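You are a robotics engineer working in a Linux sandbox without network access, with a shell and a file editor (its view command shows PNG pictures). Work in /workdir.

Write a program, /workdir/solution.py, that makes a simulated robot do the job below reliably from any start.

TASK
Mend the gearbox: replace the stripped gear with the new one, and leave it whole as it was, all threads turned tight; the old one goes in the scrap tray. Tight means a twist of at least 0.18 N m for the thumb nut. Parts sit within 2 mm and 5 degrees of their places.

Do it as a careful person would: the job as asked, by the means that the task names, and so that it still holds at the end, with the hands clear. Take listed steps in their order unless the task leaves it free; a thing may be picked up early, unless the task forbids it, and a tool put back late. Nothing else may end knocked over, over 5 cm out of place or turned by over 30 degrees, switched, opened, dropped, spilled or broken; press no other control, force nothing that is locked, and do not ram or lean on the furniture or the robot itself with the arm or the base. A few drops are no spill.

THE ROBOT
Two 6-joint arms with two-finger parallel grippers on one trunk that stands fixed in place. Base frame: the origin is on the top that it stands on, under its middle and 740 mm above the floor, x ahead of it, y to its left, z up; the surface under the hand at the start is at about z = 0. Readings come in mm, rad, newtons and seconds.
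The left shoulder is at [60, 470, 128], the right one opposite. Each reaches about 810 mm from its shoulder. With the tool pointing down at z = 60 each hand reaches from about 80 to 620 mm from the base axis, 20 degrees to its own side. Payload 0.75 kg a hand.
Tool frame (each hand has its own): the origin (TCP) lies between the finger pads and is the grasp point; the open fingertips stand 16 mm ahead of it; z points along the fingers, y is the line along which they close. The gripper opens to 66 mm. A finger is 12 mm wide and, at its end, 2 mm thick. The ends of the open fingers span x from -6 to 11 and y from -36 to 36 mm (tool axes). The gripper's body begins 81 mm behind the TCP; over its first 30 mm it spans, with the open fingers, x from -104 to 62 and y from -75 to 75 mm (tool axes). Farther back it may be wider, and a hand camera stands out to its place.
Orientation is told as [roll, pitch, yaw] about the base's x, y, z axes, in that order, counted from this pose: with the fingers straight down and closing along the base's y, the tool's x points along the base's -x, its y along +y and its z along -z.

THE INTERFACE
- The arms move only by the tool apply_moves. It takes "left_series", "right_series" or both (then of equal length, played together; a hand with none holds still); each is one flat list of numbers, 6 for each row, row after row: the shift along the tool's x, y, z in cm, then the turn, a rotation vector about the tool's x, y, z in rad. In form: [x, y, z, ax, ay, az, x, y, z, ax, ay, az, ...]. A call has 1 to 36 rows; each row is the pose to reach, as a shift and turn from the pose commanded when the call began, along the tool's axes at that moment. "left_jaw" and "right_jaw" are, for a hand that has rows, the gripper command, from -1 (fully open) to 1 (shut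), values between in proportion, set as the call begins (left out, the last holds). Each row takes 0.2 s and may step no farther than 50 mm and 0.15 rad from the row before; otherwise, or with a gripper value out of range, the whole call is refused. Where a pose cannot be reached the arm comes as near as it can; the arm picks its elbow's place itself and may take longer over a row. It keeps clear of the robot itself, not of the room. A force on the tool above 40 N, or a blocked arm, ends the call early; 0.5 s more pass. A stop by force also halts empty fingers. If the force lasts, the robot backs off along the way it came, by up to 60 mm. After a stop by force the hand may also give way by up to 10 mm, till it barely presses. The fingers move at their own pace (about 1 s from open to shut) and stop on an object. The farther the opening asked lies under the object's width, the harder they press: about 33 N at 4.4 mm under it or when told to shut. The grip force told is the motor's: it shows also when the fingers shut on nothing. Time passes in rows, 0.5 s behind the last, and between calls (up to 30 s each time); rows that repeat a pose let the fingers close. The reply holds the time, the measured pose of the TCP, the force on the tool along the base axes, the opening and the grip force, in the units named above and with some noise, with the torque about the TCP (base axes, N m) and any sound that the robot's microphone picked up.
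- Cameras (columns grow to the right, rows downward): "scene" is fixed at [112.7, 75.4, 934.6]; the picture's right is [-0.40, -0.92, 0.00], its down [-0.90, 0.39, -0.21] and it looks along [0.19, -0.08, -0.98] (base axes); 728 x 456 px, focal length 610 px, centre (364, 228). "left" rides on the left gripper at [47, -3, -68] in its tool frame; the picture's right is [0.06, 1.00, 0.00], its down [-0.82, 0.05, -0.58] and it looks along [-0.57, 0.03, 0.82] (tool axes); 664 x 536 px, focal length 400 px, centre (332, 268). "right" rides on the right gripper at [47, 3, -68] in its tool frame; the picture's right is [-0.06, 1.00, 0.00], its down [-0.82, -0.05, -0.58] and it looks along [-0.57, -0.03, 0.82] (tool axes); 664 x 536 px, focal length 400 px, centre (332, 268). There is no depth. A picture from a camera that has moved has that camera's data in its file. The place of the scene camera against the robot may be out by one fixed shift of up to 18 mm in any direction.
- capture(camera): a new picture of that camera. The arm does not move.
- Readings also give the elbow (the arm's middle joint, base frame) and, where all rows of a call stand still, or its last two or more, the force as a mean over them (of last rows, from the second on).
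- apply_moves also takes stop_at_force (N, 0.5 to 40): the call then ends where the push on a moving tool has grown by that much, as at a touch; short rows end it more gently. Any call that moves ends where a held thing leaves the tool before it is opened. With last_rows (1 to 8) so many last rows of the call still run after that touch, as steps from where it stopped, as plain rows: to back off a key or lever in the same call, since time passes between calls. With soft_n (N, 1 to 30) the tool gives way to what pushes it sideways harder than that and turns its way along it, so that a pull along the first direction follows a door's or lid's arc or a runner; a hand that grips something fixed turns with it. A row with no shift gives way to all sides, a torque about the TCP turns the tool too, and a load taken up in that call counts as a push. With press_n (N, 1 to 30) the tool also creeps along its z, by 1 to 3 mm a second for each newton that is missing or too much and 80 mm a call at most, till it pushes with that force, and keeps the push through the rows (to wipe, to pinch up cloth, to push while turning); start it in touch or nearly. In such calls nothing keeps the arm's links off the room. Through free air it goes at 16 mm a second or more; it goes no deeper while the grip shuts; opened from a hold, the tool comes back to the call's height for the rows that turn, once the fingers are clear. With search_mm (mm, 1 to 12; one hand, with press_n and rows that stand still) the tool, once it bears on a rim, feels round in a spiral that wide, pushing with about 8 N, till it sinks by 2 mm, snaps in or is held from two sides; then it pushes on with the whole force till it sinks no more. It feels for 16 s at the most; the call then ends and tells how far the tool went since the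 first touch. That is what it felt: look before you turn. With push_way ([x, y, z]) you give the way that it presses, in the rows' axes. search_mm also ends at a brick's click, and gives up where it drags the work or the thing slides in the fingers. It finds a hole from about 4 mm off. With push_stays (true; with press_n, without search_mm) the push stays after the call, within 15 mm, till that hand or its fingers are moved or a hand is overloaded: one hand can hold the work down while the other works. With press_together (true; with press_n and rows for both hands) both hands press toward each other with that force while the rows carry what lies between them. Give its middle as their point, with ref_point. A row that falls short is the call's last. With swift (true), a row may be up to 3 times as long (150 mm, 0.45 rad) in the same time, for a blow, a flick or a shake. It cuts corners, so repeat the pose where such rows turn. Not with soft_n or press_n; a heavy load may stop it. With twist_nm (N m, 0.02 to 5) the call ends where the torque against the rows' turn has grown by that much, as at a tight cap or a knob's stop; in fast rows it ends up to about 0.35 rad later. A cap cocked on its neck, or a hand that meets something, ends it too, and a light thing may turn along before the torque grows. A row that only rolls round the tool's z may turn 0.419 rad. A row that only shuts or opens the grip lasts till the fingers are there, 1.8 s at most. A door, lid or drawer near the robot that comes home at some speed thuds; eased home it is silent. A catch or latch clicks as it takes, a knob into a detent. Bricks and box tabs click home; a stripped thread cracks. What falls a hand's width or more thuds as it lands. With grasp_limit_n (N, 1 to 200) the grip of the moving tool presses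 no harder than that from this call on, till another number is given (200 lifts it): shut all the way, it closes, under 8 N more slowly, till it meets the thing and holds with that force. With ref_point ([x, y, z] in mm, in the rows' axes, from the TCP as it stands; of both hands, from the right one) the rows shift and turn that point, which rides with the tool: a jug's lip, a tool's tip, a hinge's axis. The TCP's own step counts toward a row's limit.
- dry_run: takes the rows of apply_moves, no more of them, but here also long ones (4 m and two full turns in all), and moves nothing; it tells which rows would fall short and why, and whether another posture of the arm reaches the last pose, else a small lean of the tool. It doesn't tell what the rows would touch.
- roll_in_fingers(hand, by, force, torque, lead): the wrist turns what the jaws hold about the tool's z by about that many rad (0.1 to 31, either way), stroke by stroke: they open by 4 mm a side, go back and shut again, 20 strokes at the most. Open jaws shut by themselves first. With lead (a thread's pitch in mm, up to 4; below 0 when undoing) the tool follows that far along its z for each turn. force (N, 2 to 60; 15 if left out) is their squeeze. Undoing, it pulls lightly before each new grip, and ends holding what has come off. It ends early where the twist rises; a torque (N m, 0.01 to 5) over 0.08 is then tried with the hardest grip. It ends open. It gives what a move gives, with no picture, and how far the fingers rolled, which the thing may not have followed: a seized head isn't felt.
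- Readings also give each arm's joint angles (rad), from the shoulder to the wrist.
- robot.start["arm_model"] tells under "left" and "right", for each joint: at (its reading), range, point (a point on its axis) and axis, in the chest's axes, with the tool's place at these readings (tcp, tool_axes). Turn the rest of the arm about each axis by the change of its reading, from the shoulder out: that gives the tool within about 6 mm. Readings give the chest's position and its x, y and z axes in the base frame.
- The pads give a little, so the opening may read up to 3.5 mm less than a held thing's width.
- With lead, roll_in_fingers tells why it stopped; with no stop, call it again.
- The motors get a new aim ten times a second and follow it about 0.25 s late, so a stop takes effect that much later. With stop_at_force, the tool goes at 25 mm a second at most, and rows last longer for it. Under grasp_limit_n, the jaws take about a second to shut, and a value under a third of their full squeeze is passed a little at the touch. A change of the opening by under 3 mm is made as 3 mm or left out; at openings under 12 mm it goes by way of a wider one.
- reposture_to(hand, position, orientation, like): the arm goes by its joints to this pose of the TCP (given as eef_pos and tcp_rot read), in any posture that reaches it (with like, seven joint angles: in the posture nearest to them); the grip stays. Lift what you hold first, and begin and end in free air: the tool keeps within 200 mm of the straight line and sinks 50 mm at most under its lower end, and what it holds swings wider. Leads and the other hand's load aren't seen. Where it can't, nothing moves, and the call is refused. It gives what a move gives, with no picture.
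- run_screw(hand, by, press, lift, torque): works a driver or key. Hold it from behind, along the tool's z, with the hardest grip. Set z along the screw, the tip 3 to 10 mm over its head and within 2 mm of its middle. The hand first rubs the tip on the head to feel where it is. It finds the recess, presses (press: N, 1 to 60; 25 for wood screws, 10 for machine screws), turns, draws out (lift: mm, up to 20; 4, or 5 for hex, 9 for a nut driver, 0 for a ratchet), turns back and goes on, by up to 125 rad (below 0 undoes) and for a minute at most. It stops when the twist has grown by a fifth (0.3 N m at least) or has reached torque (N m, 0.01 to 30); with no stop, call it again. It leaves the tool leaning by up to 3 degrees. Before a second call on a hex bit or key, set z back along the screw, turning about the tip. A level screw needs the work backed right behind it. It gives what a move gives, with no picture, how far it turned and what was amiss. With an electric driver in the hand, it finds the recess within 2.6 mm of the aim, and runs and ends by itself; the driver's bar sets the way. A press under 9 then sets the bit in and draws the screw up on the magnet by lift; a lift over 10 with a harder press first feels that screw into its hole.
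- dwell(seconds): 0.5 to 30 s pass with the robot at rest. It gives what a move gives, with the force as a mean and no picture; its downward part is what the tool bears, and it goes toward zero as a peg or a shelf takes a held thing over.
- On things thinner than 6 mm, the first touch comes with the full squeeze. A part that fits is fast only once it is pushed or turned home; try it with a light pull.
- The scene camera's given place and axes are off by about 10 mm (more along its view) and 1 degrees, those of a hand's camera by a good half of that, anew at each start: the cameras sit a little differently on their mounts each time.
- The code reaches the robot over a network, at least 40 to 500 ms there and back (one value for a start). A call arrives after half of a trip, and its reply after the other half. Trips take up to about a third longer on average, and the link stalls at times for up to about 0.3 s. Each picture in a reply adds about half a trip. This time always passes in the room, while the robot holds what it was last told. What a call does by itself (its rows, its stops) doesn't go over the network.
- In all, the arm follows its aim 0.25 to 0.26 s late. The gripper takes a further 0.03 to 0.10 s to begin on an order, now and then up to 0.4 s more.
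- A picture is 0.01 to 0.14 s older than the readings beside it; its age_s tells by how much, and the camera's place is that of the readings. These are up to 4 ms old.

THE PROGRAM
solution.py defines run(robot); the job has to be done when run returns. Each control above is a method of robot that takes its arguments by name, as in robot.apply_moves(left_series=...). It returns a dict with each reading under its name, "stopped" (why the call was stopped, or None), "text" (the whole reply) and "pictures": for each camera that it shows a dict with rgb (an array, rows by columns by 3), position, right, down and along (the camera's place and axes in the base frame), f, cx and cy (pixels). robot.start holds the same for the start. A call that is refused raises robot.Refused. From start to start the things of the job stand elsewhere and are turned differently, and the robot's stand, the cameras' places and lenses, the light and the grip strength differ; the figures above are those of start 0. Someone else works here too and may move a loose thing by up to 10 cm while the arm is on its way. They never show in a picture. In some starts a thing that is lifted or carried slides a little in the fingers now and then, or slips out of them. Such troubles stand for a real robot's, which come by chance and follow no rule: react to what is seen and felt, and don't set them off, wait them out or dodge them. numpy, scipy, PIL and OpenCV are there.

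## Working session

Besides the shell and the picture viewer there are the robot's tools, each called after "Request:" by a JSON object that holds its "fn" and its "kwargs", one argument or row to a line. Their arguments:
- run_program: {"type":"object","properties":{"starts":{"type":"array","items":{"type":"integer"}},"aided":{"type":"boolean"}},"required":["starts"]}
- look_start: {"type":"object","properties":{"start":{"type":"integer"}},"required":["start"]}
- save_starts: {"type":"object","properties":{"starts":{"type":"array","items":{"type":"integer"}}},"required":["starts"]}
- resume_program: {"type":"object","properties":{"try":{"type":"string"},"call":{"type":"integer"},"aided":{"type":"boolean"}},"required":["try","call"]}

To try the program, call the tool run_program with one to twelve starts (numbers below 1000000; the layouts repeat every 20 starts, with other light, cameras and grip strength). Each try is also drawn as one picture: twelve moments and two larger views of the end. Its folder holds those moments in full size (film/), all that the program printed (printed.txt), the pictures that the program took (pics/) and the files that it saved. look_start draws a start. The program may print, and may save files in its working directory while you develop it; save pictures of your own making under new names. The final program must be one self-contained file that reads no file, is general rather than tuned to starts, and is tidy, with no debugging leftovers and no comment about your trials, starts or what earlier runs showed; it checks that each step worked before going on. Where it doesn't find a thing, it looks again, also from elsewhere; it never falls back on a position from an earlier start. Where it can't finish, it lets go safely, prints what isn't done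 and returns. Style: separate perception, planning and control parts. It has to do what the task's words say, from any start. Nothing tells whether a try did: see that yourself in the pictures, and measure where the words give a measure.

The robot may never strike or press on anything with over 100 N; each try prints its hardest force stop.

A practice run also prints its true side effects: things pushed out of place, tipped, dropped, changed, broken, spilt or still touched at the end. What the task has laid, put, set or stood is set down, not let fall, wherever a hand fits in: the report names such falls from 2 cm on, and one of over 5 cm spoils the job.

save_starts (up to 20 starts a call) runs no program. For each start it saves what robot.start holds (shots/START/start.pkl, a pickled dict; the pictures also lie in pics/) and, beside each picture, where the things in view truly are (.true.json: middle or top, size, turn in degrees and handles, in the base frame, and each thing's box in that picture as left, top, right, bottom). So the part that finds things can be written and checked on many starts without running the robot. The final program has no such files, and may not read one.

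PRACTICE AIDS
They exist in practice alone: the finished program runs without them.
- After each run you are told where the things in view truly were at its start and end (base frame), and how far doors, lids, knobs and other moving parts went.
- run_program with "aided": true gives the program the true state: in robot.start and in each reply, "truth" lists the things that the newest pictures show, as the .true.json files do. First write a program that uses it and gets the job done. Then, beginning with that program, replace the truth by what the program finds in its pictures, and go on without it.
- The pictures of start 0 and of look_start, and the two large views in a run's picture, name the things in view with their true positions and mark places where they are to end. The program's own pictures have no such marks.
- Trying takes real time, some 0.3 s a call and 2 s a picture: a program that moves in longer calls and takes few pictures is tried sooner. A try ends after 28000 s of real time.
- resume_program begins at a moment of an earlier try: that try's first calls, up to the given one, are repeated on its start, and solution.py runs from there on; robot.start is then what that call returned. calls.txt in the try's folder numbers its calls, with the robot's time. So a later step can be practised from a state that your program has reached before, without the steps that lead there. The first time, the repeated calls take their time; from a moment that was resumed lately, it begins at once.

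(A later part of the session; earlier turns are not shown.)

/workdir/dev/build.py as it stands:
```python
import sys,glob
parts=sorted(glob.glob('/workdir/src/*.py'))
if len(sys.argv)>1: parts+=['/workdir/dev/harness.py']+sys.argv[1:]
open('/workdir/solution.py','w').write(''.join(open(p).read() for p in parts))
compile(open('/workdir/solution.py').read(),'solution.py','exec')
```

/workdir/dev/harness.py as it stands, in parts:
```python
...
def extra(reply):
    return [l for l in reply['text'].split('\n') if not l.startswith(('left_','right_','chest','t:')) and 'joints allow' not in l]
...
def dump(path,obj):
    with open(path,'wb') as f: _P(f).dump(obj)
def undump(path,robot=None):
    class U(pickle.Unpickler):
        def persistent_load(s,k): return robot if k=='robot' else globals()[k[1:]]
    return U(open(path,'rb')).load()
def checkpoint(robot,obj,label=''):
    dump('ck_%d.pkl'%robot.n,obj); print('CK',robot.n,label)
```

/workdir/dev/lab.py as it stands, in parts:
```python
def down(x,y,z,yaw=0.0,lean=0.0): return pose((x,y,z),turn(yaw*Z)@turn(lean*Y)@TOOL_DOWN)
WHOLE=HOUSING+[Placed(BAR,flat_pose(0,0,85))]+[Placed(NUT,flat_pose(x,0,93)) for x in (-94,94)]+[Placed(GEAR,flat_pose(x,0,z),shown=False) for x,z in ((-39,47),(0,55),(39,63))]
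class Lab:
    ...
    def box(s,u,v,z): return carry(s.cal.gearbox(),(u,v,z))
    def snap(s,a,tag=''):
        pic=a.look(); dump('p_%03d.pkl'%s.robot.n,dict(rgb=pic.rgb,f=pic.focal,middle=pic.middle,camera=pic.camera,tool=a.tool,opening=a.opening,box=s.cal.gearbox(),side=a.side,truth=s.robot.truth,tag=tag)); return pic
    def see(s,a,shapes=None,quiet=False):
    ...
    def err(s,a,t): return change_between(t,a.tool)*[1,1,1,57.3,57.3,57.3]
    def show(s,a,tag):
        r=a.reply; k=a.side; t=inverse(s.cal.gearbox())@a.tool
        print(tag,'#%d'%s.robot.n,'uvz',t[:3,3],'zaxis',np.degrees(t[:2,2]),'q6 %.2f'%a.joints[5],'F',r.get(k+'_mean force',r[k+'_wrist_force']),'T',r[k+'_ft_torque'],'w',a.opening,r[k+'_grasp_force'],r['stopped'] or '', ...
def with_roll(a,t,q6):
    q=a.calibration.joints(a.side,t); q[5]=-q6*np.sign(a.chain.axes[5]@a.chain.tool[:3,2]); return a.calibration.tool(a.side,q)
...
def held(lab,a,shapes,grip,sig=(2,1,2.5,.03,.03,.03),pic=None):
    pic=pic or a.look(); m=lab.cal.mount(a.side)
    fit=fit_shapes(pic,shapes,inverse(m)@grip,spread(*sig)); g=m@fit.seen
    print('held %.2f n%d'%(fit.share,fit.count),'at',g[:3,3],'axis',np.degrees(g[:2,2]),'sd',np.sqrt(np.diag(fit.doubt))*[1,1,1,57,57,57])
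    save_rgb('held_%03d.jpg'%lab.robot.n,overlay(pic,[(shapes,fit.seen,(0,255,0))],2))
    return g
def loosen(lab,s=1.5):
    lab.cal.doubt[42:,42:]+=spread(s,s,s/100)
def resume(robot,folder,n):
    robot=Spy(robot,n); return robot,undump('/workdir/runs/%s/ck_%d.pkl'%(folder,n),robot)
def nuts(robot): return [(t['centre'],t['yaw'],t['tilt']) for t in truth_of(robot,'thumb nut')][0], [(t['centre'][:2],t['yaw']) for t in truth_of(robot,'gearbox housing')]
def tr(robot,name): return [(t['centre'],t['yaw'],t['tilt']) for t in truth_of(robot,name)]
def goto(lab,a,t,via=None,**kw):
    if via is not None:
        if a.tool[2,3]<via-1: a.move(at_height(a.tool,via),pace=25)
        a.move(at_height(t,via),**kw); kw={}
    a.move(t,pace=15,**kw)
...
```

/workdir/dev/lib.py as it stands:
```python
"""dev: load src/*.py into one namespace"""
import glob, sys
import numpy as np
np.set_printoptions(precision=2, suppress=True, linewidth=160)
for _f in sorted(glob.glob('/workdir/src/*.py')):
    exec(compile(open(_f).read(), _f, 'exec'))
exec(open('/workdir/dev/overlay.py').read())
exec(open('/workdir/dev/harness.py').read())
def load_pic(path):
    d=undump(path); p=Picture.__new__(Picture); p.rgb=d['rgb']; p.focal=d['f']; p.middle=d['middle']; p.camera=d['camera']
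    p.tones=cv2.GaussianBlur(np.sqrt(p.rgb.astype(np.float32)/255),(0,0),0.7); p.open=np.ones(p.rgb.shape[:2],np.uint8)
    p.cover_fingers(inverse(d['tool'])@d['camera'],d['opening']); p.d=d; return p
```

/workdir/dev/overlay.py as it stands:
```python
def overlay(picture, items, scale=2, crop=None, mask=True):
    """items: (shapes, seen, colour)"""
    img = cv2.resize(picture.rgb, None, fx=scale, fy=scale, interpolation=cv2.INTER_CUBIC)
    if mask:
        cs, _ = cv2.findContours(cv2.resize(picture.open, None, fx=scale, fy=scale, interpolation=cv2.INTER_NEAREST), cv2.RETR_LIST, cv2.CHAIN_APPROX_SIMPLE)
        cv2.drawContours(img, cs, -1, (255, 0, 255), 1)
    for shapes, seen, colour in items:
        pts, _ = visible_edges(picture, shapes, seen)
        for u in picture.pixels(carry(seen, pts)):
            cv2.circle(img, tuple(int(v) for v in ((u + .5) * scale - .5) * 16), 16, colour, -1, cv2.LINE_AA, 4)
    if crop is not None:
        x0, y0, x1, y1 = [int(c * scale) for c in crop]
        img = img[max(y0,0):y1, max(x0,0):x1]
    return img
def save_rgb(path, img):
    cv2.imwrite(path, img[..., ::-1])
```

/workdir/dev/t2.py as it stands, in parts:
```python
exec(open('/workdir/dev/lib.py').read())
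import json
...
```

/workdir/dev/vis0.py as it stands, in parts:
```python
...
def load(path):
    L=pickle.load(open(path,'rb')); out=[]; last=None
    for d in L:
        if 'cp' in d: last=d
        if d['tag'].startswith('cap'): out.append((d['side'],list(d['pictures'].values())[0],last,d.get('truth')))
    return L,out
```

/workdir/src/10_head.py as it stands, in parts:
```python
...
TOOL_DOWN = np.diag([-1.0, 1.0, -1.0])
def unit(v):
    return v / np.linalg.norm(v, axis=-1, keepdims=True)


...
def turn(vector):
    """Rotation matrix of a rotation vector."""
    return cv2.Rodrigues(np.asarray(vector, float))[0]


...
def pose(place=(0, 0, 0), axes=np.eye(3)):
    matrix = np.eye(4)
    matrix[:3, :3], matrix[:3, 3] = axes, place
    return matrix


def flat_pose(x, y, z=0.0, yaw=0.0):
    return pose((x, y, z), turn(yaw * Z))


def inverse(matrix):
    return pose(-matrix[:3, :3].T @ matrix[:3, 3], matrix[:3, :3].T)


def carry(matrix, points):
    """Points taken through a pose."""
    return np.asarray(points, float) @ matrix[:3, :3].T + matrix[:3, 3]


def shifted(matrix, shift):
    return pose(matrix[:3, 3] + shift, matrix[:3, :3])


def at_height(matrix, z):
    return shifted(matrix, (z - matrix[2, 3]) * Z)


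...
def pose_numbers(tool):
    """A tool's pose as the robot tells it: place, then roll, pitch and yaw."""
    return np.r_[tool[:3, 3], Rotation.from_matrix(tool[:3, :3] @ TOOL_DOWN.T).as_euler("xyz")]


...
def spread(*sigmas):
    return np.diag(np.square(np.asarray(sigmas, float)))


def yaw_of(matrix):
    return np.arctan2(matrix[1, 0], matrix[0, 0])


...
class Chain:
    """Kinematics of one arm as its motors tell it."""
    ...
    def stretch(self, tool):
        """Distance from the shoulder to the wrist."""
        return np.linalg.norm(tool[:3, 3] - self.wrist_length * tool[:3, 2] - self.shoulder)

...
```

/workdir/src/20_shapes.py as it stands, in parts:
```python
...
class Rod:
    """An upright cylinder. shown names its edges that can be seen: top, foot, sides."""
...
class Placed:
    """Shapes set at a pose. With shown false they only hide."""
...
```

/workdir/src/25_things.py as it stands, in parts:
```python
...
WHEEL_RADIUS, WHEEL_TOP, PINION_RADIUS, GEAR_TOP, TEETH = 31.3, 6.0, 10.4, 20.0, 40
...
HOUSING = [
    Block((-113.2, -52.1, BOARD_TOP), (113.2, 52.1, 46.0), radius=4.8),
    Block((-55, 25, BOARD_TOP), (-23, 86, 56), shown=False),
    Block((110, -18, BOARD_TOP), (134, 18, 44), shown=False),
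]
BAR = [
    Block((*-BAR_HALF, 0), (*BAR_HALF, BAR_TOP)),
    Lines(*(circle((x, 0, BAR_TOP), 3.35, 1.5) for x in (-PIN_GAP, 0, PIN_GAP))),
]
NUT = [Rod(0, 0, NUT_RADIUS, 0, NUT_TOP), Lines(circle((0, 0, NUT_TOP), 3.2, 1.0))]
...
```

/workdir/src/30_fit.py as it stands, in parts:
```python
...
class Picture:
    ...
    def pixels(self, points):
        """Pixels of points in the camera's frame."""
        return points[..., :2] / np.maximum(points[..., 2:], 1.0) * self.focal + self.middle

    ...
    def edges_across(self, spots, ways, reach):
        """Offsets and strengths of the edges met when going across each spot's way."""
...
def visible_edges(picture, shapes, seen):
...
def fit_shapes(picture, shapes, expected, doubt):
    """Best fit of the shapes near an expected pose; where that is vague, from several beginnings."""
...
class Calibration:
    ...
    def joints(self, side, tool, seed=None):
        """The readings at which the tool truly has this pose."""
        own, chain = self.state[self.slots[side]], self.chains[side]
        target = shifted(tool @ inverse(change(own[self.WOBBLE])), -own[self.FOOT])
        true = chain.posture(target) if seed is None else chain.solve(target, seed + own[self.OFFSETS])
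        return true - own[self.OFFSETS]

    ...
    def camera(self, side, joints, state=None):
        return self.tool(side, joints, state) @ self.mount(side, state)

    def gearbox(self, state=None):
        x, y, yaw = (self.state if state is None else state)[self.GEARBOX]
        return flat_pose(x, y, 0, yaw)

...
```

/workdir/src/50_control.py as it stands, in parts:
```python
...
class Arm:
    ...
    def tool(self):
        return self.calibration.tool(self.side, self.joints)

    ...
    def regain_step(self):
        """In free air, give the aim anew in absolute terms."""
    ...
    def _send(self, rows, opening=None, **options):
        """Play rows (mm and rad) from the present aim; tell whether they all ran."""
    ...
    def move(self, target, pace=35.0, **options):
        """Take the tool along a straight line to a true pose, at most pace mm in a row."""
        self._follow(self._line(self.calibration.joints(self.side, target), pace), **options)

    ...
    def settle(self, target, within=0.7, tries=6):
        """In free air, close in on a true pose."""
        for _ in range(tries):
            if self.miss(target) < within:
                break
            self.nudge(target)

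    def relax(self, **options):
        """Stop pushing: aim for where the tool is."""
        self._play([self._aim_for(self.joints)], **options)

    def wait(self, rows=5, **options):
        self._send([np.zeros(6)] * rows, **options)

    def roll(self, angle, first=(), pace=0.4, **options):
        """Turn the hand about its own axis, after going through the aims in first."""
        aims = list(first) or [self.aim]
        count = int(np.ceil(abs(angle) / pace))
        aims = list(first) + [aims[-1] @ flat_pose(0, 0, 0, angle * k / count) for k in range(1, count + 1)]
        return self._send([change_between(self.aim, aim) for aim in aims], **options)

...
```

View /tmp/m.png

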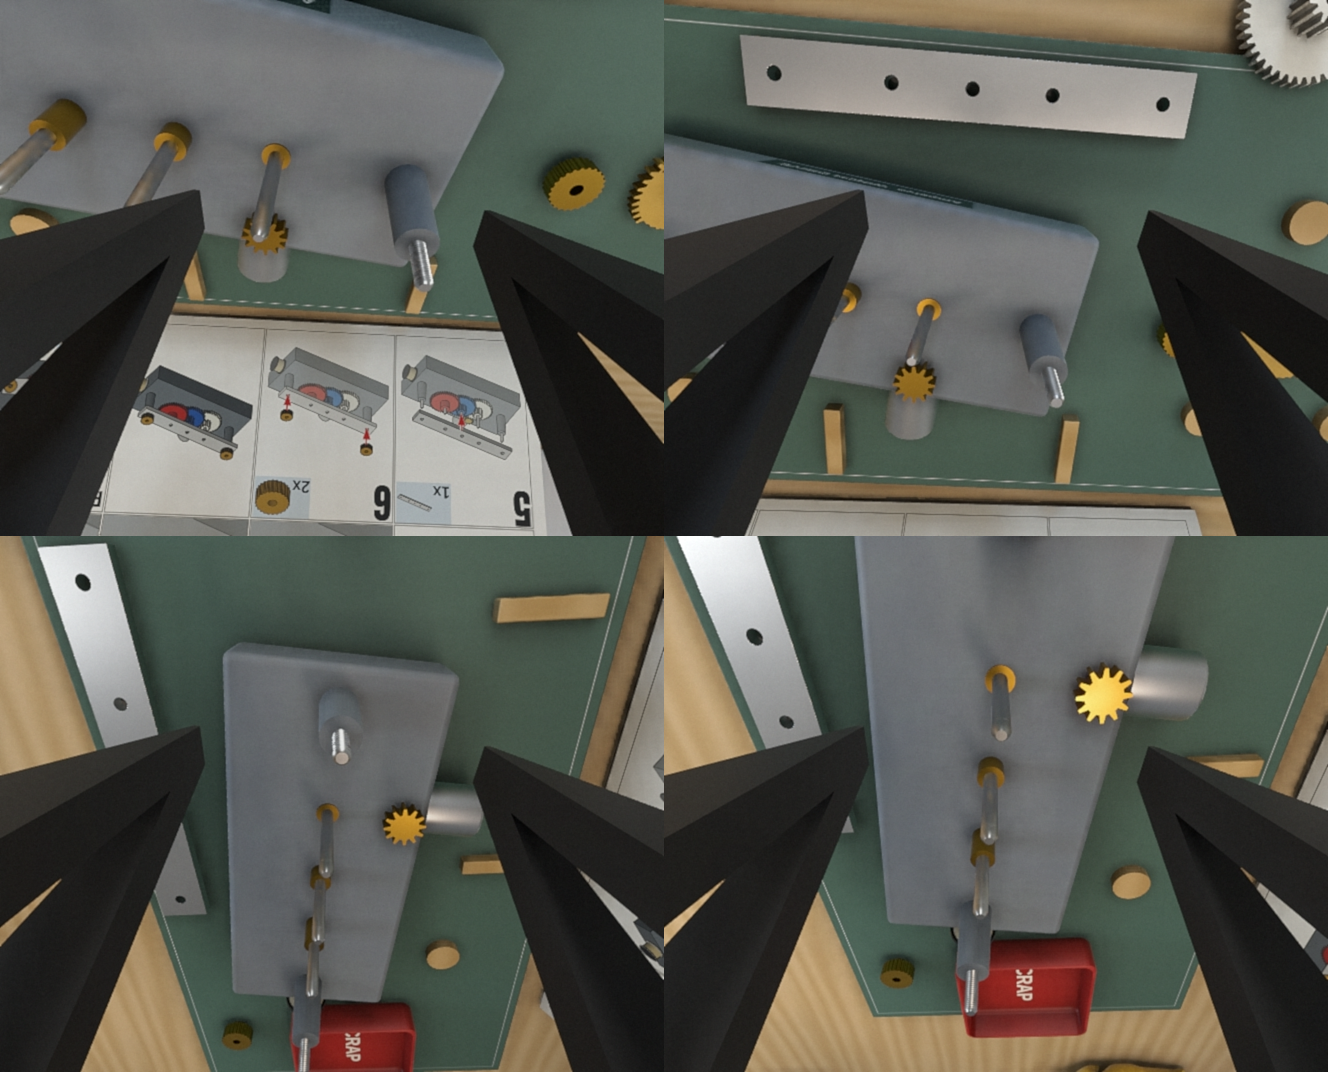

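```bash
cd /workdir; cat > dev/meas.py <<'EOF'
exec(open('/workdir/dev/lib.py').read())
from scipy.optimize import minimize
def score(pic,shapes,seen,w=0.8):
    pts,ways=visible_edges(pic,shapes,seen)
    if len(pts)<3: return 0,0
    sp=pic.pixels(carry(seen,pts)); ways=unit(pic.pixels(carry(seen,pts+.01*ways))-sp+1e-9)
    n,off,st=pic.edges_across(sp,ways,int(3*w+2))
    return (st*np.exp(-.5*(off/w)**2)).max(1).sum(),len(pts)
def measure(views,make,x0,step):
    x=np.array(x0,float)
    for w in (3,1.5,.8):
        def f(x):
            r=np.array([score(p,make(x),seen,w) for p,seen in views]).sum(0); return -r[0]/max(r[1],1)
        res=minimize(f,x,method='Nelder-Mead',options=dict(initial_simplex=np.vstack([x,x+np.diag(step)*w/2]),xatol=.02,fatol=1e-4)); x=res.x
    return x,round(-res.fun,2)
def views_of(files):
    out=[]
    for f in files:
        p=load_pic(f); out.append((p,inverse(p.camera)@p.d['box']))
    return out
EOF
cat > dev/m1.py <<'EOF'
exec(open('/workdir/dev/meas.py').read())
V=views_of(['runs/020_start0/p_%d.pkl'%n for n in (275,277,279,281,283)])
print('post L',measure(V,lambda x:[Rod(x[0],x[1],x[2],46,x[3],('top','sides'))],(-94,0,8,85),(1,1,1,1)))
print('post R',measure(V,lambda x:[Rod(x[0],x[1],x[2],46,x[3],('top','sides'))],(94,0,8,85),(1,1,1,1)))
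print('stud L',measure(V,lambda x:[Rod(x[0],x[1],x[2],87,102,('sides',))],(-94,0,3),(1,1,.5)))
print('stud L tip',measure(V,lambda x:[Rod(x[0],x[1],x[2],100,x[3],('top',))],(-94,0,2,105),(1,1,.5,1)))
for u,z in ((-39,47),(0,55),(39,63)):
    print('pin',u,measure(V,lambda x:[Rod(x[0],x[1],x[2],z+3,88,('sides',))],(u,0,2.6),(1,1,.5)))
    print('tip',u,measure(V,lambda x:[Rod(x[0],x[1],x[2],88,x[3],('top',))],(u,0,1.5,93),(1,1,.5,1)))
    print('boss',u,measure(V,lambda x:[Rod(x[0],x[1],x[2],46,x[3],('top','sides')),Rod(u,0,2.6,z,92,())],(u,0,5.5,z),(1,1,.5,1)))
p,seen=V[3]
def crop(p,seen,pt,h=40,s=6):
    u=p.pixels(carry(seen,np.array([pt],float)))[0].round().astype(int); im=cv2.copyMakeBorder(p.rgb,h,h,h,h,0)
    return cv2.resize(im[u[1]:u[1]+2*h,u[0]:u[0]+2*h],None,fx=s,fy=s,interpolation=cv2.INTER_CUBIC)
W=views_of(['runs/019_start0/p_%d.pkl'%n for n in (194,198)])
ims=[crop(*W[0],(-94,0,97),s=5),crop(*W[0],(-39,0,85),s=5),crop(*V[3],(-94,0,97),s=5),crop(*W[1],(-94,0,97),s=5),crop(*V[4],(-39,0,85),s=5),crop(*V[4],(-39,39,55),s=5)]
save_rgb('/tmp/m.png',np.vstack([np.hstack(ims[:3]),np.hstack(ims[3:])]))
EOF
python3 dev/m1.py
```

```text
post L (array([-94.08,  -0.22,   8.28,  84.89]), np.float64(0.29))
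post R (array([94.21,  0.19,  8.37, 84.32]), np.float64(0.45))
stud L (array([-95.68,  -0.72,   1.56]), np.float64(0.89))
stud L tip (array([-94.14,  -0.27,   2.12, 104.79]), np.float64(0.61))
pin -39 (array([-39.28,  -0.07,   2.89]), np.float64(0.57))
tip -39 (array([-39.08,  -0.21,   1.65,  95.52]), np.float64(0.6))
boss -39 (array([-39.05,   0.08,   5.54,  45.45]), np.float64(0.77))
pin 0 (array([-0.34, -0.07,  2.94]), np.float64(0.55))
tip 0 (array([ 0.38, -0.14,  0.03, 93.51]), np.float64(0.67))
boss 0 (array([-0.21, -0.  ,  5.6 , 54.37]), np.float64(0.69))
pin 39 (array([38.73,  0.04,  2.99]), np.float64(0.57))
tip 39 (array([40.33, -0.78,  1.45, 92.33]), np.float64(0.7))
boss 39 (array([38.79,  0.08,  5.48, 62.75]), np.float64(0.67))
```

View /tmp/m.png

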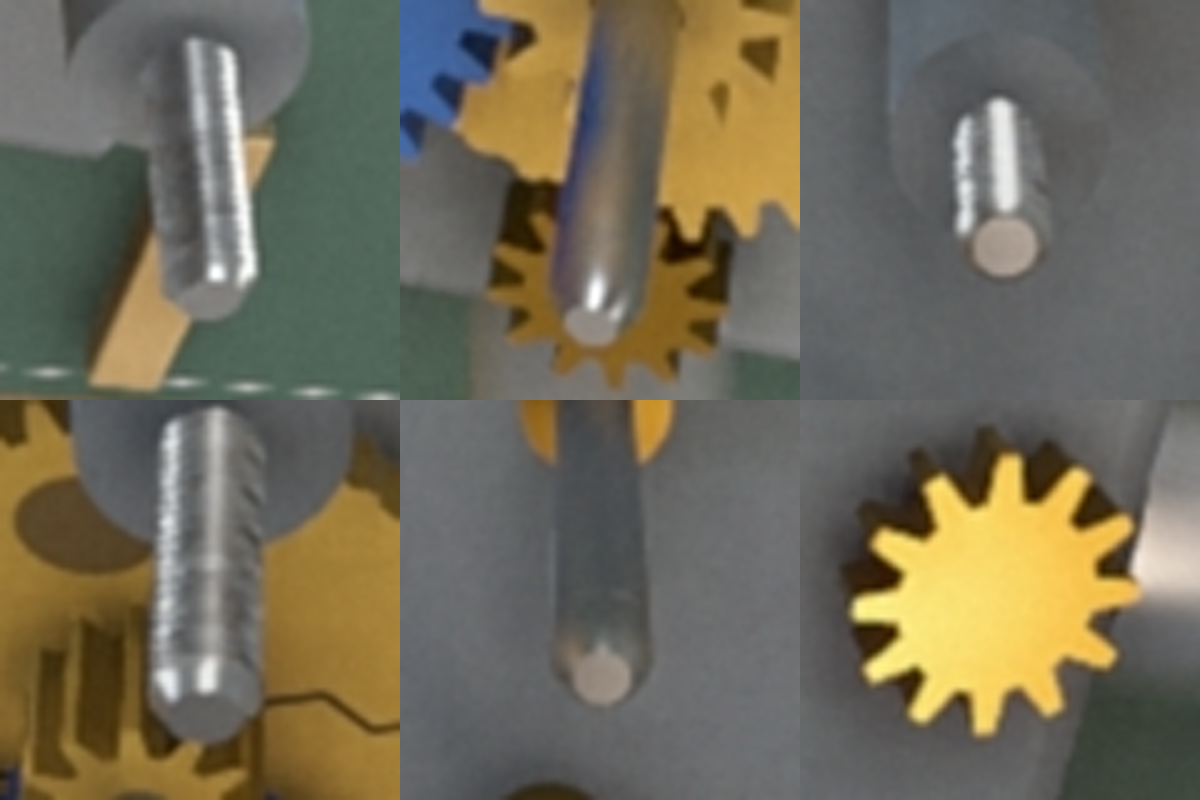

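```bash
cd /workdir; python3 - <<'EOF'
exec(open('/workdir/dev/lib.py').read())
ims=[undump('runs/020_start0/p_%d.pkl'%n)['rgb'][:400] for n in (219,240,260,265)]
save_rgb('/tmp/m.png',np.vstack([np.hstack(ims[:2]),np.hstack(ims[2:])]))
EOF
cat > dev/x8.py <<'EOF'
def run(robot):
    robot,lab=resume(robot,'020_start0',240); a=lab.arms['left']
    c=lab.box(0,0,0); yaw=yaw_of(lab.cal.gearbox())
    def at(z,du=0,dv=0,dy=0): return down(*lab.box(du,dv,z+24),yaw+dy)
    def z(): return '%.1f F%.0f'%(a.tool[2,3]-24,a.reply['left_wrist_force'][2])
    for du,dv in ((0,0),(1.5,0),(-2.2,0),(0,2.2),(0,-3),(3,0),(4,0)):
        a.move(at(99,du,dv),pace=8); a.settle(at(99,du,dv),.5); a.move(at(85,du,dv),pace=2,free=False); e=lab.err(a,at(85,du,dv))
        lab.snap(a); print('off',du,dv,z(),e[:2],tr(robot,'blue gear'),tr(robot,'gearbox housing'),a.reply['stopped'])
        a.move(shifted(a.tool,12*Z),pace=6,free=False)
        if not a.in_step: a.regain_step()
    a.move(at(99),pace=8); a.settle(at(99),.5); a.move(at(72),pace=3,free=False)
    for d in (0,1.5,3,4.5,6,7.5):
        dy=np.radians(d); a.move(at(72,dy=dy),pace=5,free=False); a.move(at(52,dy=dy),pace=2,free=False); lab.snap(a)
        print('yaw',d,z(),lab.err(a,at(52,dy=dy))[[0,1,5]],tr(robot,'blue gear'),tr(robot,'stripped gear'),a.reply['stopped'])
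        a.move(at(72,dy=dy),pace=5,free=False)
EOF
python3 dev/build.py dev/lab.py dev/x8.py
```

```text
(no output)
```

View /tmp/m.png

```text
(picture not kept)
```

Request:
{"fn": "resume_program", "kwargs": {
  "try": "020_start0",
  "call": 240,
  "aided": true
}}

```text
start 0: the program ran to its end; ended at 565 s after 98 calls; force stops 0; side effects: gb second is still touched; picture: runs/021_start0/film.png
truly, at the start (base frame, mm): gearbox housing middle [326.0, 35.0, 58.0], turned -100.0 degrees; new gear middle [167.0, 261.0, 16.0], turned -119.0 degrees; blue gear middle [312.0, 48.0, 65.0], turned -100.0 degrees; red gear middle [305.0, 10.0, 73.0], turned -100.0 degrees; bridge bar middle [312.0, 48.0, 89.0], turned -100.0 degrees; thumb nut middle [328.0, 141.0, 100.0], turned -100.0 degrees; thumb nut middle [296.0, -45.0, 100.0], turned -100.0 degrees; stripped gear middle [318.0, 86.0, 57.0], turned -100.0 degrees; scrap top [324.0, -168.0, 14.0], turned -90.0 degrees; scrap tray middle [324.0, -168.0, 23.0], turned -90.0 degrees; repair board middle [325.0, 100.0, 9.0], turned -90.0 degrees; gearbox leaflet middle [581.0, 70.0, 133.0], turned -89.0 degrees; duster middle [374.0, -421.0, 16.0], its own corners [[296.0, -471.0, 1.0], [269.0, -395.0, 10.0], [463.0, -411.0, 1.0], [377.0, -510.0, 4.0]], 30% lying open
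truly, at the end (base frame, mm): gearbox housing middle [325.0, 36.0, 58.0], turned -99.0 degrees; new gear middle [166.0, 261.0, 16.0], turned -119.0 degrees; blue gear middle [310.0, 49.0, 82.0], turned -90.0 degrees; red gear middle [333.0, 383.0, 20.0], turned -58.0 degrees; bridge bar middle [212.0, 102.0, 14.0], turned -90.0 degrees; thumb nut middle [336.0, 231.0, 17.0], turned -109.0 degrees; thumb nut middle [225.0, -147.0, 17.0], turned 170.0 degrees; stripped gear middle [316.0, 87.0, 57.0], turned -99.0 degrees; scrap top [324.0, -168.0, 14.0], turned -90.0 degrees; repair board middle [325.0, 100.0, 9.0], turned -90.0 degrees; scrap tray middle [324.0, -168.0, 23.0], turned -90.0 degrees; gearbox leaflet middle [581.0, 70.0, 133.0], turned -89.0 degrees; duster middle [374.0, -421.0, 16.0], its own corners [[296.0, -471.0, 1.0], [269.0, -395.0, 10.0], [463.0, -411.0, 1.0], [377.0, -510.0, 4.0]], 30% lying open
off 0 0 84.6 F1 [-0.13  0.02] [([310.0, 48.0, 95.0], -98.0, 0)] [([325.0, 36.0, 58.0], -99.0, 0)] None
off 1.5 0 83.7 F2 [1.33 0.42] [([310.0, 48.0, 94.0], -98.0, 1)] [([325.0, 36.0, 58.0], -99.0, 0)] None
off -2.2 0 83.7 F3 [-1.41  0.  ] [([310.0, 49.0, 94.0], -98.0, 0)] [([325.0, 36.0, 58.0], -99.0, 0)] None
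off 0 2.2 95.3 F14 [-0.81  0.41] [([313.0, 47.0, 105.0], -98.0, 1)] [([325.0, 36.0, 57.0], -99.0, 0)] None
off 0 -3 95.3 F15 [-0.76  0.24] [([307.0, 48.0, 105.0], -98.0, 1)] [([325.0, 36.0, 57.0], -99.0, 0)] None
off 3 0 95.2 F11 [-0.15  1.67] [([311.0, 45.0, 105.0], -98.0, 1)] [([325.0, 36.0, 57.0], -99.0, 0)] None
off 4 0 95.1 F15 [-1.4  1.4] [([311.0, 43.0, 105.0], -98.0, 1)] [([325.0, 36.0, 57.0], -99.0, 0)] None
yaw 0 54.7 F9 [ 0.05  0.73 -0.02] [([310.0, 49.0, 65.0], -98.0, 1)] [([316.0, 87.0, 57.0], -99.0, 0)] None
yaw 1.5 54.6 F8 [ 0.19  0.62 -0.25] [([310.0, 49.0, 65.0], -96.0, 1)] [([316.0, 87.0, 57.0], -99.0, 0)] None
yaw 3 54.7 F8 [ 0.1   0.53 -0.12] [([310.0, 48.0, 65.0], -95.0, 1)] [([316.0, 87.0, 57.0], -99.0, 0)] None
yaw 4.5 54.9 F7 [ 0.1   0.74 -0.12] [([310.0, 48.0, 65.0], -93.0, 1)] [([316.0, 87.0, 57.0], -99.0, 0)] None
yaw 6 55.0 F8 [0.07 0.34 0.17] [([310.0, 48.0, 65.0], -92.0, 1)] [([316.0, 87.0, 57.0], -99.0, 0)] None
yaw 7.5 54.9 F11 [-0.15  0.43 -0.2 ] [([310.0, 48.0, 65.0], -90.0, 1)] [([316.0, 87.0, 57.0], -99.0, 0)] None
```

```bash
cd /workdir
cat > dev/x9.py <<'EOF'
def run(robot):
    robot,lab=resume(robot,'019_start0',184); a=lab.arms['left']
    grip=held(lab,a,BAR,inverse(a.tool)@lab.cal.gearbox()@flat_pose(1.3,1,111.7),sig=(1,.5,1.5,.01,.01,.01))
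    print('bar in box',pose_numbers(inverse(lab.cal.gearbox())@a.tool@grip@pose(axes=TOOL_DOWN))*[1,1,1,57.3,57.3,57.3])
    def at(z,du=0,dv=0,dy=0,tilt=0): return lab.cal.gearbox()@flat_pose(du,dv,z,np.radians(dy))@pose(axes=turn(np.radians(tilt)*Y))@inverse(grip)
    def now(): return pose_numbers(inverse(lab.cal.gearbox())@a.tool@grip@pose(axes=TOOL_DOWN))*[1,1,1,57.3,57.3,57.3]
    for off in ((0,0,0),(1.2,0,0),(0,1.2,0),(0,0,.7),(-2,0,0),(0,-2,0),(0,0,-1.3),(0,0,0)):
        a.move(at(109,*off),pace=8); a.settle(at(109,*off),.5); b=now(); a.move(at(97,*off),pace=2,free=False)
        lab.snap(a); print('off',off,b[[0,1,5]],'->',now(),'F',a.reply['left_wrist_force'][2],tr(robot,'bridge bar'),tr(robot,'gearbox housing'),a.reply['stopped'])
        if off!=(0,0,0) or 1: a.move(shifted(a.tool,12*Z),pace=6,free=False)
        if not a.in_step: a.regain_step()
    a.move(at(109),pace=8); a.settle(at(109),.5); a.move(at(81),pace=2,free=False); lab.snap(a)
    print(now(),'F',a.reply['left_wrist_force'][2],tr(robot,'bridge bar'),tr(robot,'gearbox housing'),a.reply['stopped'])
    a.relax(); a.wait(4,opening=48); a.move(shifted(a.tool,50*Z)); checkpoint(robot,lab,'bar on')
EOF
python3 dev/build.py dev/lab.py dev/x9.py
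```

```text
(no output)
```

Request:
{"fn": "resume_program", "kwargs": {
  "try": "019_start0",
  "call": 184,
  "aided": true
}}

```text
start 0: the program ran to its end; ended at 442 s after 74 calls; force stops 0; side effects: none; picture: runs/022_start0/film.png
truly, at the start (base frame, mm): gearbox housing middle [326.0, 35.0, 58.0], turned -100.0 degrees; new gear middle [167.0, 261.0, 16.0], turned -119.0 degrees; blue gear middle [312.0, 48.0, 65.0], turned -100.0 degrees; red gear middle [305.0, 10.0, 73.0], turned -100.0 degrees; bridge bar middle [312.0, 48.0, 89.0], turned -100.0 degrees; thumb nut middle [328.0, 141.0, 100.0], turned -100.0 degrees; thumb nut middle [296.0, -45.0, 100.0], turned -100.0 degrees; stripped gear middle [318.0, 86.0, 57.0], turned -100.0 degrees; scrap top [324.0, -168.0, 14.0], turned -90.0 degrees; scrap tray middle [324.0, -168.0, 23.0], turned -90.0 degrees; repair board middle [325.0, 100.0, 9.0], turned -90.0 degrees; gearbox leaflet middle [581.0, 70.0, 133.0], turned -89.0 degrees; duster middle [374.0, -421.0, 16.0], its own corners [[296.0, -471.0, 1.0], [269.0, -395.0, 10.0], [463.0, -411.0, 1.0], [377.0, -510.0, 4.0]], 30% lying open
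truly, at the end (base frame, mm): gearbox housing middle [325.0, 36.0, 58.0], turned -99.0 degrees; new gear middle [167.0, 261.0, 16.0], turned -119.0 degrees; blue gear middle [310.0, 49.0, 65.0], turned -99.0 degrees; red gear middle [304.0, 10.0, 73.0], turned -99.0 degrees; bridge bar middle [311.0, 48.0, 89.0], turned -99.0 degrees; thumb nut middle [225.0, -147.0, 17.0], turned 167.0 degrees; stripped gear middle [316.0, 87.0, 57.0], turned -99.0 degrees; scrap top [324.0, -168.0, 14.0], turned -90.0 degrees; repair board middle [325.0, 100.0, 9.0], turned -90.0 degrees; scrap tray middle [324.0, -168.0, 23.0], turned -90.0 degrees; gearbox leaflet middle [581.0, 70.0, 133.0], turned -89.0 degrees; duster middle [374.0, -421.0, 16.0], its own corners [[296.0, -471.0, 1.0], [269.0, -395.0, 10.0], [463.0, -411.0, 1.0], [377.0, -510.0, 4.0]], 30% lying open
held 0.94 n140 at [-0.16  0.11 11.26] axis [-0.23 -0.32] sd [0.13 0.07 0.22 0.51 0.15 0.06]
bar in box [  1.38   1.08 111.49  -0.06   0.86  -0.04]
off (0, 0, 0) [-0.3   0.05 -0.07] -> [-0.57 -0.12 96.48 -0.16  0.07  0.03] F 0.6 [([310.0, 50.0, 101.0], -99.0, 1)] [([325.0, 36.0, 58.0], -99.0, 0)] None
off (1.2, 0, 0) [ 1.32 -0.35 -0.09] -> [ 0.75 -0.45 97.27  0.03  0.08 -0.26] F -0.6 [([310.0, 48.0, 102.0], -99.0, 0)] [([325.0, 36.0, 58.0], -99.0, 0)] None
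off (0, 1.2, 0) [-0.32  1.06 -0.06] -> [-0.06  0.86 96.49 -0.03  0.14  0.03] F 0.8 [([311.0, 49.0, 101.0], -99.0, 1)] [([325.0, 36.0, 58.0], -99.0, 0)] None
off (0, 0, 0.7) [-0.06  0.2   0.64] -> [  0.51   1.32 100.06   0.35  -0.18   0.66] F 2.6 [([311.0, 48.0, 104.0], -98.0, 3)] [([325.0, 36.0, 58.0], -99.0, 0)] None
off (-2, 0, 0) [-2.33 -0.19  0.18] -> [ -1.87   0.36 104.69   0.08  -0.09   0.11] F 12.6 [([311.0, 51.0, 109.0], -99.0, 0)] [([325.0, 36.0, 57.0], -99.0, 0)] None
off (0, -2, 0) [-0.75 -1.99 -0.05] -> [-0.73 -0.52 94.89 -0.01  0.33 -0.12] F 0.3 [([310.0, 50.0, 99.0], -99.0, 0)] [([325.0, 36.0, 58.0], -99.0, 0)] None
off (0, 0, -1.3) [ 0.93  0.9  -1.4 ] -> [ 0.56  1.38 97.65  0.47 -0.03 -1.44] F 3.3 [([311.0, 48.0, 102.0], -100.0, 4)] [([325.0, 36.0, 58.0], -99.0, 0)] None
off (0, 0, 0) [ 0.24 -0.11 -0.16] -> [-0.13 -0.35 94.92 -0.13  0.27 -0.07] F 0.0 [([310.0, 49.0, 99.0], -99.0, 5)] [([325.0, 36.0, 58.0], -99.0, 0)] None
[ 0.21  0.75 84.69  0.11  0.23  0.07] F 10.3 [([311.0, 48.0, 89.0], -99.0, 0)] [([325.0, 36.0, 57.0], -99.0, 0)] None
CK 258 bar on
```

```bash
cd /workdir
cat > dev/r1.py <<'EOF'
exec(open('/workdir/dev/lib.py').read())
import json,pickle
for s in range(20):
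    T=json.load(open(f'shots/{s}/pics/000_scene.true.json'))['things']
    for c in ('left','right'): T+=json.load(open(f'shots/{s}/pics/000_{c}.true.json'))['things']
    g=lambda n:[t for t in T if t['name']==n][0]
    st=pickle.load(open(f'shots/{s}/start.pkl','rb')); ch={k:Chain(st['arm_model'][k],np.array(st['chest position'])) for k in ('left','right')}
    b=g('bridge bar'); B=flat_pose(*b['centre'][:2],0,np.radians(b['yaw']))
    def S(p): return '%3.0f/%3.0f'%tuple(ch[k].stretch(pose(p,TOOL_DOWN)) for k in ch)
    n=g('new gear'); tr=g('scrap tray'); bo=g('repair board')
    print('%2d'%s,'box(%3.0f,%4.0f,%4.0f)'%(*b['centre'][:2],b['yaw']),*[S(carry(B,(u,0,z))) for u,z in ((-94,135),(-39,125),(0,125),(39,125),(94,135))],'new(%3.0f,%3.0f)'%tuple(n['centre'][:2]),S((*n['centre'][:2],60)),'tray',S((*tr['centre'][:2],70)),'board',bo['centre'][:2],'sh',ch['left'].shoulder.round())
EOF
python3 dev/r1.py
```

```text
 0 box(312,  48,-100) 473/698 503/644 529/609 558/573 603/528 new(167,261) 269/750 tray 705/425 board [325.0, 100.0] sh [ 60. 470. 128.]
 1 box(301,  63, -81) 439/697 479/648 513/617 546/587 599/549 new(339,263) 372/795 tray 751/434 board [360.0, 68.0] sh [ 60. 470. 128.]
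 2 box(309,  94, -96) 435/736 465/683 492/647 520/612 566/567 new(309,336) 312/854 tray 705/426 board [325.0, 100.0] sh [ 60. 470. 128.]
 3 box(326,  61, -95) 466/713 498/660 526/626 555/592 602/548 new(215,221) 322/720 tray 770/428 board [375.0, 50.0] sh [ 60. 470. 128.]
 4 box(367,  -4,-102) 544/679 573/626 598/592 625/558 668/515 new(353,188) 428/732 tray 809/414 board [380.0, 11.0] sh [ 60. 470. 128.]
 5 box(263,  80,-104) 428/711 456/655 482/618 509/582 554/535 new(280,346) 285/855 tray 727/391 board [311.0, 68.0] sh [ 60. 470. 128.]
 6 box(332,  93, -86) 440/738 475/688 505/656 536/624 585/584 new(285,345) 289/856 tray 718/405 board [319.0, 80.0] sh [ 60. 470. 128.]
 7 box(313,  73, -86) 442/713 479/663 510/631 542/599 592/558 new(287,315) 305/828 tray 745/381 board [320.0, 50.0] sh [ 60. 470. 128.]
 8 box(385,  38, -83) 506/709 544/664 575/634 608/606 657/573 new(326,271) 357/798 tray 772/425 board [379.0, 47.0] sh [ 60. 470. 128.]
 9 box(313,-100,-115) 603/579 630/525 654/490 679/455 719/412 new(286,163) 403/685 tray 869/329 board [325.0, -76.0] sh [ 60. 470. 128.]
10 box(362,  64,-101) 493/733 519/680 543/644 568/609 610/564 new(326,323) 331/847 tray 749/451 board [373.0, 78.0] sh [ 60. 470. 128.]
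11 box(247, -23, -92) 488/609 530/557 563/523 597/489 649/448 new(170,210) 312/701 tray 756/377 board [320.0, 40.0] sh [ 60. 470. 128.]
12 box(307,  55, -84) 450/694 489/645 521/613 555/581 606/543 new(313,368) 303/885 tray 731/464 board [371.0, 97.0] sh [ 60. 470. 128.]
13 box(286,  35, -91) 459/673 497/621 528/587 561/554 611/512 new(284,361) 282/871 tray 713/426 board [316.0, 94.0] sh [ 60. 470. 128.]
14 box(316,   6, -77) 486/648 530/603 565/575 601/548 654/517 new(348,266) 377/801 tray 783/417 board [368.0, 34.0] sh [ 60. 470. 128.]
15 box(385,   8,-117) 567/703 582/647 598/611 616/574 648/527 new(336,261) 370/793 tray 772/420 board [365.0, 45.0] sh [ 60. 470. 128.]
16 box(362,  31, -80) 494/691 535/646 568/617 602/590 653/558 new(339,280) 362/811 tray 765/440 board [375.0, 59.0] sh [ 60. 470. 128.]
17 box(338,  45,-108) 500/709 523/654 545/618 568/581 608/535 new(225,221) 327/723 tray 750/443 board [361.0, 73.0] sh [ 60. 470. 128.]
18 box(305, -78, -99) 563/588 601/536 632/503 663/470 712/431 new(255,206) 354/716 tray 820/355 board [328.0, -23.0] sh [ 60. 470. 128.]
19 box(363,  85, -91) 469/746 501/695 528/662 557/630 602/588 new(304,260) 348/781 tray 753/445 board [371.0, 72.0] sh [ 60. 470. 128.]
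```

```bash
cd /workdir
cat >> dev/lab.py <<'EOF'
def locate(lab,a,shapes,where,sig=(4,4,2,.02,.02,.02),pic=None):
    pic=pic or lab.snap(a); fit=fit_shapes(pic,shapes,inverse(pic.camera)@where,spread(*sig)); w=pic.camera@fit.seen
    print('located %.2f n%d'%(fit.share,fit.count),w[:3,3],'axis',np.degrees(w[:2,2]),'sd',np.sqrt(np.diag(fit.doubt))[:3]); return w
EOF
cat > dev/x10.py <<'EOF'
def run(robot):
    robot,lab=resume(robot,'022_start0',258); a=lab.arms['left']
    shapes=HOUSING+[Placed(BAR,flat_pose(0,0,85))]+WHOLE[-3:]
    goto(lab,a,down(336,231,90,-1.2),150,opening=38); w=locate(lab,a,NUT,flat_pose(336,231,10))
    t=down(*w[:2,3],50,-1.2); a.move(t); a.settle(t); w=locate(lab,a,NUT,pose(w[:3,3]),(2,2,1,.01,.01,.01))
    t=down(*w[:2,3],w[2,3]+20,-1.2); a.move(t,pace=8); a.settle(t,.5); w=locate(lab,a,NUT,pose(w[:3,3]),(1,1,1,.01,.01,.01))
    a.relax(opening=0); a.wait(4); grip=inverse(a.tool)@pose(w[:3,3]); print('grip',grip[:3,3],a.opening)
    a.move(at_height(a.tool,140),pace=20,free=False); grip=held(lab,a,NUT,grip,(1,1,.5,.01,.01,.01),lab.snap(a))
    def cover(): return shapes+[Placed(NUT,inverse(lab.cal.gearbox())@a.tool@grip,shown=False)]
    def over(z,q6):
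        n=lab.box(-94,0,0); t=with_roll(a,down(n[0],n[1],z+grip[2,3]),q6); return shifted(t,(*(n-carry(t,grip[:3,3]))[:2],0))
    a.move(over(120,2.9)); loosen(lab,2); lab.see(a,cover())
    t=over(108,2.9); a.move(t,pace=10); a.settle(t); lab.see(a,cover())
    for k in range(4):
        t=over(108,2.9); a.settle(t,.5); a.move(over(99,2.9),pace=2,free=False); lab.see(a,cover())
        p=carry(inverse(lab.cal.gearbox())@a.tool,grip[:3,3]); print('try',p,a.reply['left_wrist_force'],nuts(robot))
        if p[2]<103: break
        a.move(over(108,2.9),pace=3,free=False)
    checkpoint(robot,lab,'on pilot'); dump('grip.pkl',grip)
    for k in range(3):
        a.roll(5.8,first=[a.aim]*(4 if k else 0),opening=0)
        lab.snap(a); lab.show(a,'stroke %d'%k); print('   ',nuts(robot))
        if a.reply['stopped']: break
        a.relax(); a.roll(-5.8,first=[a.aim]*3,opening=34)
        n=lab.box(-94,0,0); t=with_roll(a,down(n[0],n[1],119-1.1*k),2.9); a.settle(t,within=.8); a.relax()
    checkpoint(robot,lab,'half on')
EOF
python3 dev/build.py dev/lab.py dev/x10.py
```

```text
(no output)
```

Request:
{"fn": "resume_program", "kwargs": {
  "try": "022_start0",
  "call": 258,
  "aided": true
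}}

```text
start 0: the program ran to its end; ended at 517 s after 48 calls; force stops 0; side effects: none; picture: runs/023_start0/film.png
truly, at the start (base frame, mm): gearbox housing middle [326.0, 35.0, 58.0], turned -100.0 degrees; new gear middle [167.0, 261.0, 16.0], turned -119.0 degrees; blue gear middle [312.0, 48.0, 65.0], turned -100.0 degrees; red gear middle [305.0, 10.0, 73.0], turned -100.0 degrees; bridge bar middle [312.0, 48.0, 89.0], turned -100.0 degrees; thumb nut middle [328.0, 141.0, 100.0], turned -100.0 degrees; thumb nut middle [296.0, -45.0, 100.0], turned -100.0 degrees; stripped gear middle [318.0, 86.0, 57.0], turned -100.0 degrees; scrap top [324.0, -168.0, 14.0], turned -90.0 degrees; scrap tray middle [324.0, -168.0, 23.0], turned -90.0 degrees; repair board middle [325.0, 100.0, 9.0], turned -90.0 degrees; gearbox leaflet middle [581.0, 70.0, 133.0], turned -89.0 degrees; duster middle [374.0, -421.0, 16.0], its own corners [[296.0, -471.0, 1.0], [269.0, -395.0, 10.0], [463.0, -411.0, 1.0], [377.0, -510.0, 4.0]], 30% lying open
truly, at the end (base frame, mm): gearbox housing middle [325.0, 37.0, 58.0], turned -99.0 degrees; new gear middle [167.0, 261.0, 16.0], turned -119.0 degrees; blue gear middle [310.0, 49.0, 65.0], turned -99.0 degrees; red gear middle [304.0, 10.0, 73.0], turned -99.0 degrees; bridge bar middle [311.0, 48.0, 89.0], turned -99.0 degrees; thumb nut middle [324.0, 142.0, 103.0], turned 160.0 degrees; thumb nut middle [225.0, -147.0, 17.0], turned 167.0 degrees; stripped gear middle [316.0, 87.0, 57.0], turned -99.0 degrees; scrap top [324.0, -168.0, 14.0], turned -90.0 degrees; repair board middle [325.0, 100.0, 9.0], turned -90.0 degrees; gearbox leaflet middle [581.0, 70.0, 133.0], turned -89.0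 degrees; duster middle [374.0, -421.0, 16.0], its own corners [[296.0, -471.0, 1.0], [269.0, -395.0, 10.0], [463.0, -411.0, 1.0], [377.0, -510.0, 4.0]], 30% lying open; scrap tray middle [324.0, -168.0, 23.0], turned -90.0 degrees
located 0.96 n89 [334.03 229.32  10.91] axis [0.23 0.04] sd [0.27 0.42 0.9 ]
located 0.90 n89 [334.09 229.49  10.5 ] axis [ 0.16 -0.04] sd [0.18 0.28 0.51]
located 0.86 n89 [334.16 230.06  10.83] axis [-0.1  -0.08] sd [0.17 0.26 0.38]
grip [ 0.54  0.48 20.31] 23.7
held 0.84 n53 at [ 0.34  0.1  20.45] axis [-0.3   0.09] sd [0.21 0.29 0.39 0.52 0.54 0.57]
see 281 left 0.87 n124 c3.0 [-0.22 -0.03  0.29 -0.23 -0.   -0.16]
see 285 left 0.89 n126 c2.3 [-0.    0.16  0.05 -0.11 -0.01  0.06]
see 287 left 0.90 n120 c2.1 [-0.22 -0.09 -0.04 -0.05  0.01  0.08]
try [-93.93  -0.62  98.87] [0.9, -1.7, 4.6] (([324.0, 142.0, 106.0], 75.0, 0), [([325.0, 37.0], -99.0)])
CK 287 on pilot
stroke 0 #289 uvz [-94.17  -1.23 118.75] zaxis [-0.04  0.01] q6 -2.88 F [0.0, 0.3, 0.6] T [-0.25, 0.02, 0.1] w 23.7 33.2  []
    (([324.0, 142.0, 105.0], 103.0, 0), [([325.0, 37.0], -99.0)])
stroke 1 #295 uvz [-93.44   0.34 117.82] zaxis [0.31 0.53] q6 -2.88 F [1.8, -3.3, 0.6] T [0.0, 0.1, 0.09] w 23.3 32.7  []
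    (([324.0, 142.0, 104.0], 131.0, 0), [([325.0, 37.0], -99.0)])
stroke 2 #301 uvz [-93.58   0.03 117.24] zaxis [0.4  0.47] q6 -2.88 F [2.8, -3.3, -0.3] T [-0.01, 0.1, 0.07] w 23.3 32.6  []
    (([324.0, 142.0, 103.0], 160.0, 0), [([325.0, 37.0], -99.0)])
CK 306 half on
```

```bash
cd /workdir
cat > dev/x11.py <<'EOF'
def run(robot):
    robot,lab=resume(robot,'023_start0',306); a=lab.arms['left']; n=lab.box(-94,0,0)
    for k in range(3,5):
        a.roll(5.8,first=[a.aim]*4,opening=0); lab.show(a,'stroke %d'%k)
        a.relax(); a.roll(-5.8,first=[a.aim]*3,opening=34)
        t=with_roll(a,down(n[0],n[1],119-1.*k),2.9); a.settle(t,within=.8); a.relax()
    lab.snap(a); print(nuts(robot)); checkpoint(robot,lab,'5 strokes')
    for k in range(3):
        a.wait(5,opening=0,grasp_limit_n=8); out=[]
        for j in range(14):
            a.roll(.4,pace=.4); out.append('%.2f:%.2f'%(a.joints[5],a.reply['left_ft_torque'][2]))
        print(*out,a.reply['left_grasp_force']); lab.snap(a); print(nuts(robot))
        a.relax(); a.roll(-5.6,first=[a.aim]*3,opening=34)
        t=with_roll(a,down(n[0],n[1],113),2.9); a.settle(t,within=.8); a.relax()
    checkpoint(robot,lab,'seated lightly')
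    a.wait(5,opening=0,grasp_limit_n=200); out=[]; q0=a.joints[5]
    for j in range(30):
        a._send([np.r_[0,0,0,0,0,.02]]*3); out.append('%.0f:%.2f'%((q0-a.joints[5])*1e3,a.reply['left_ft_torque'][2]))
        if extra(a.reply): print(extra(a.reply))
        if j%10==9: lab.snap(a); print(*out,nuts(robot)); out=[]
EOF
python3 dev/build.py dev/lab.py dev/x11.py
```

```text
(no output)
```

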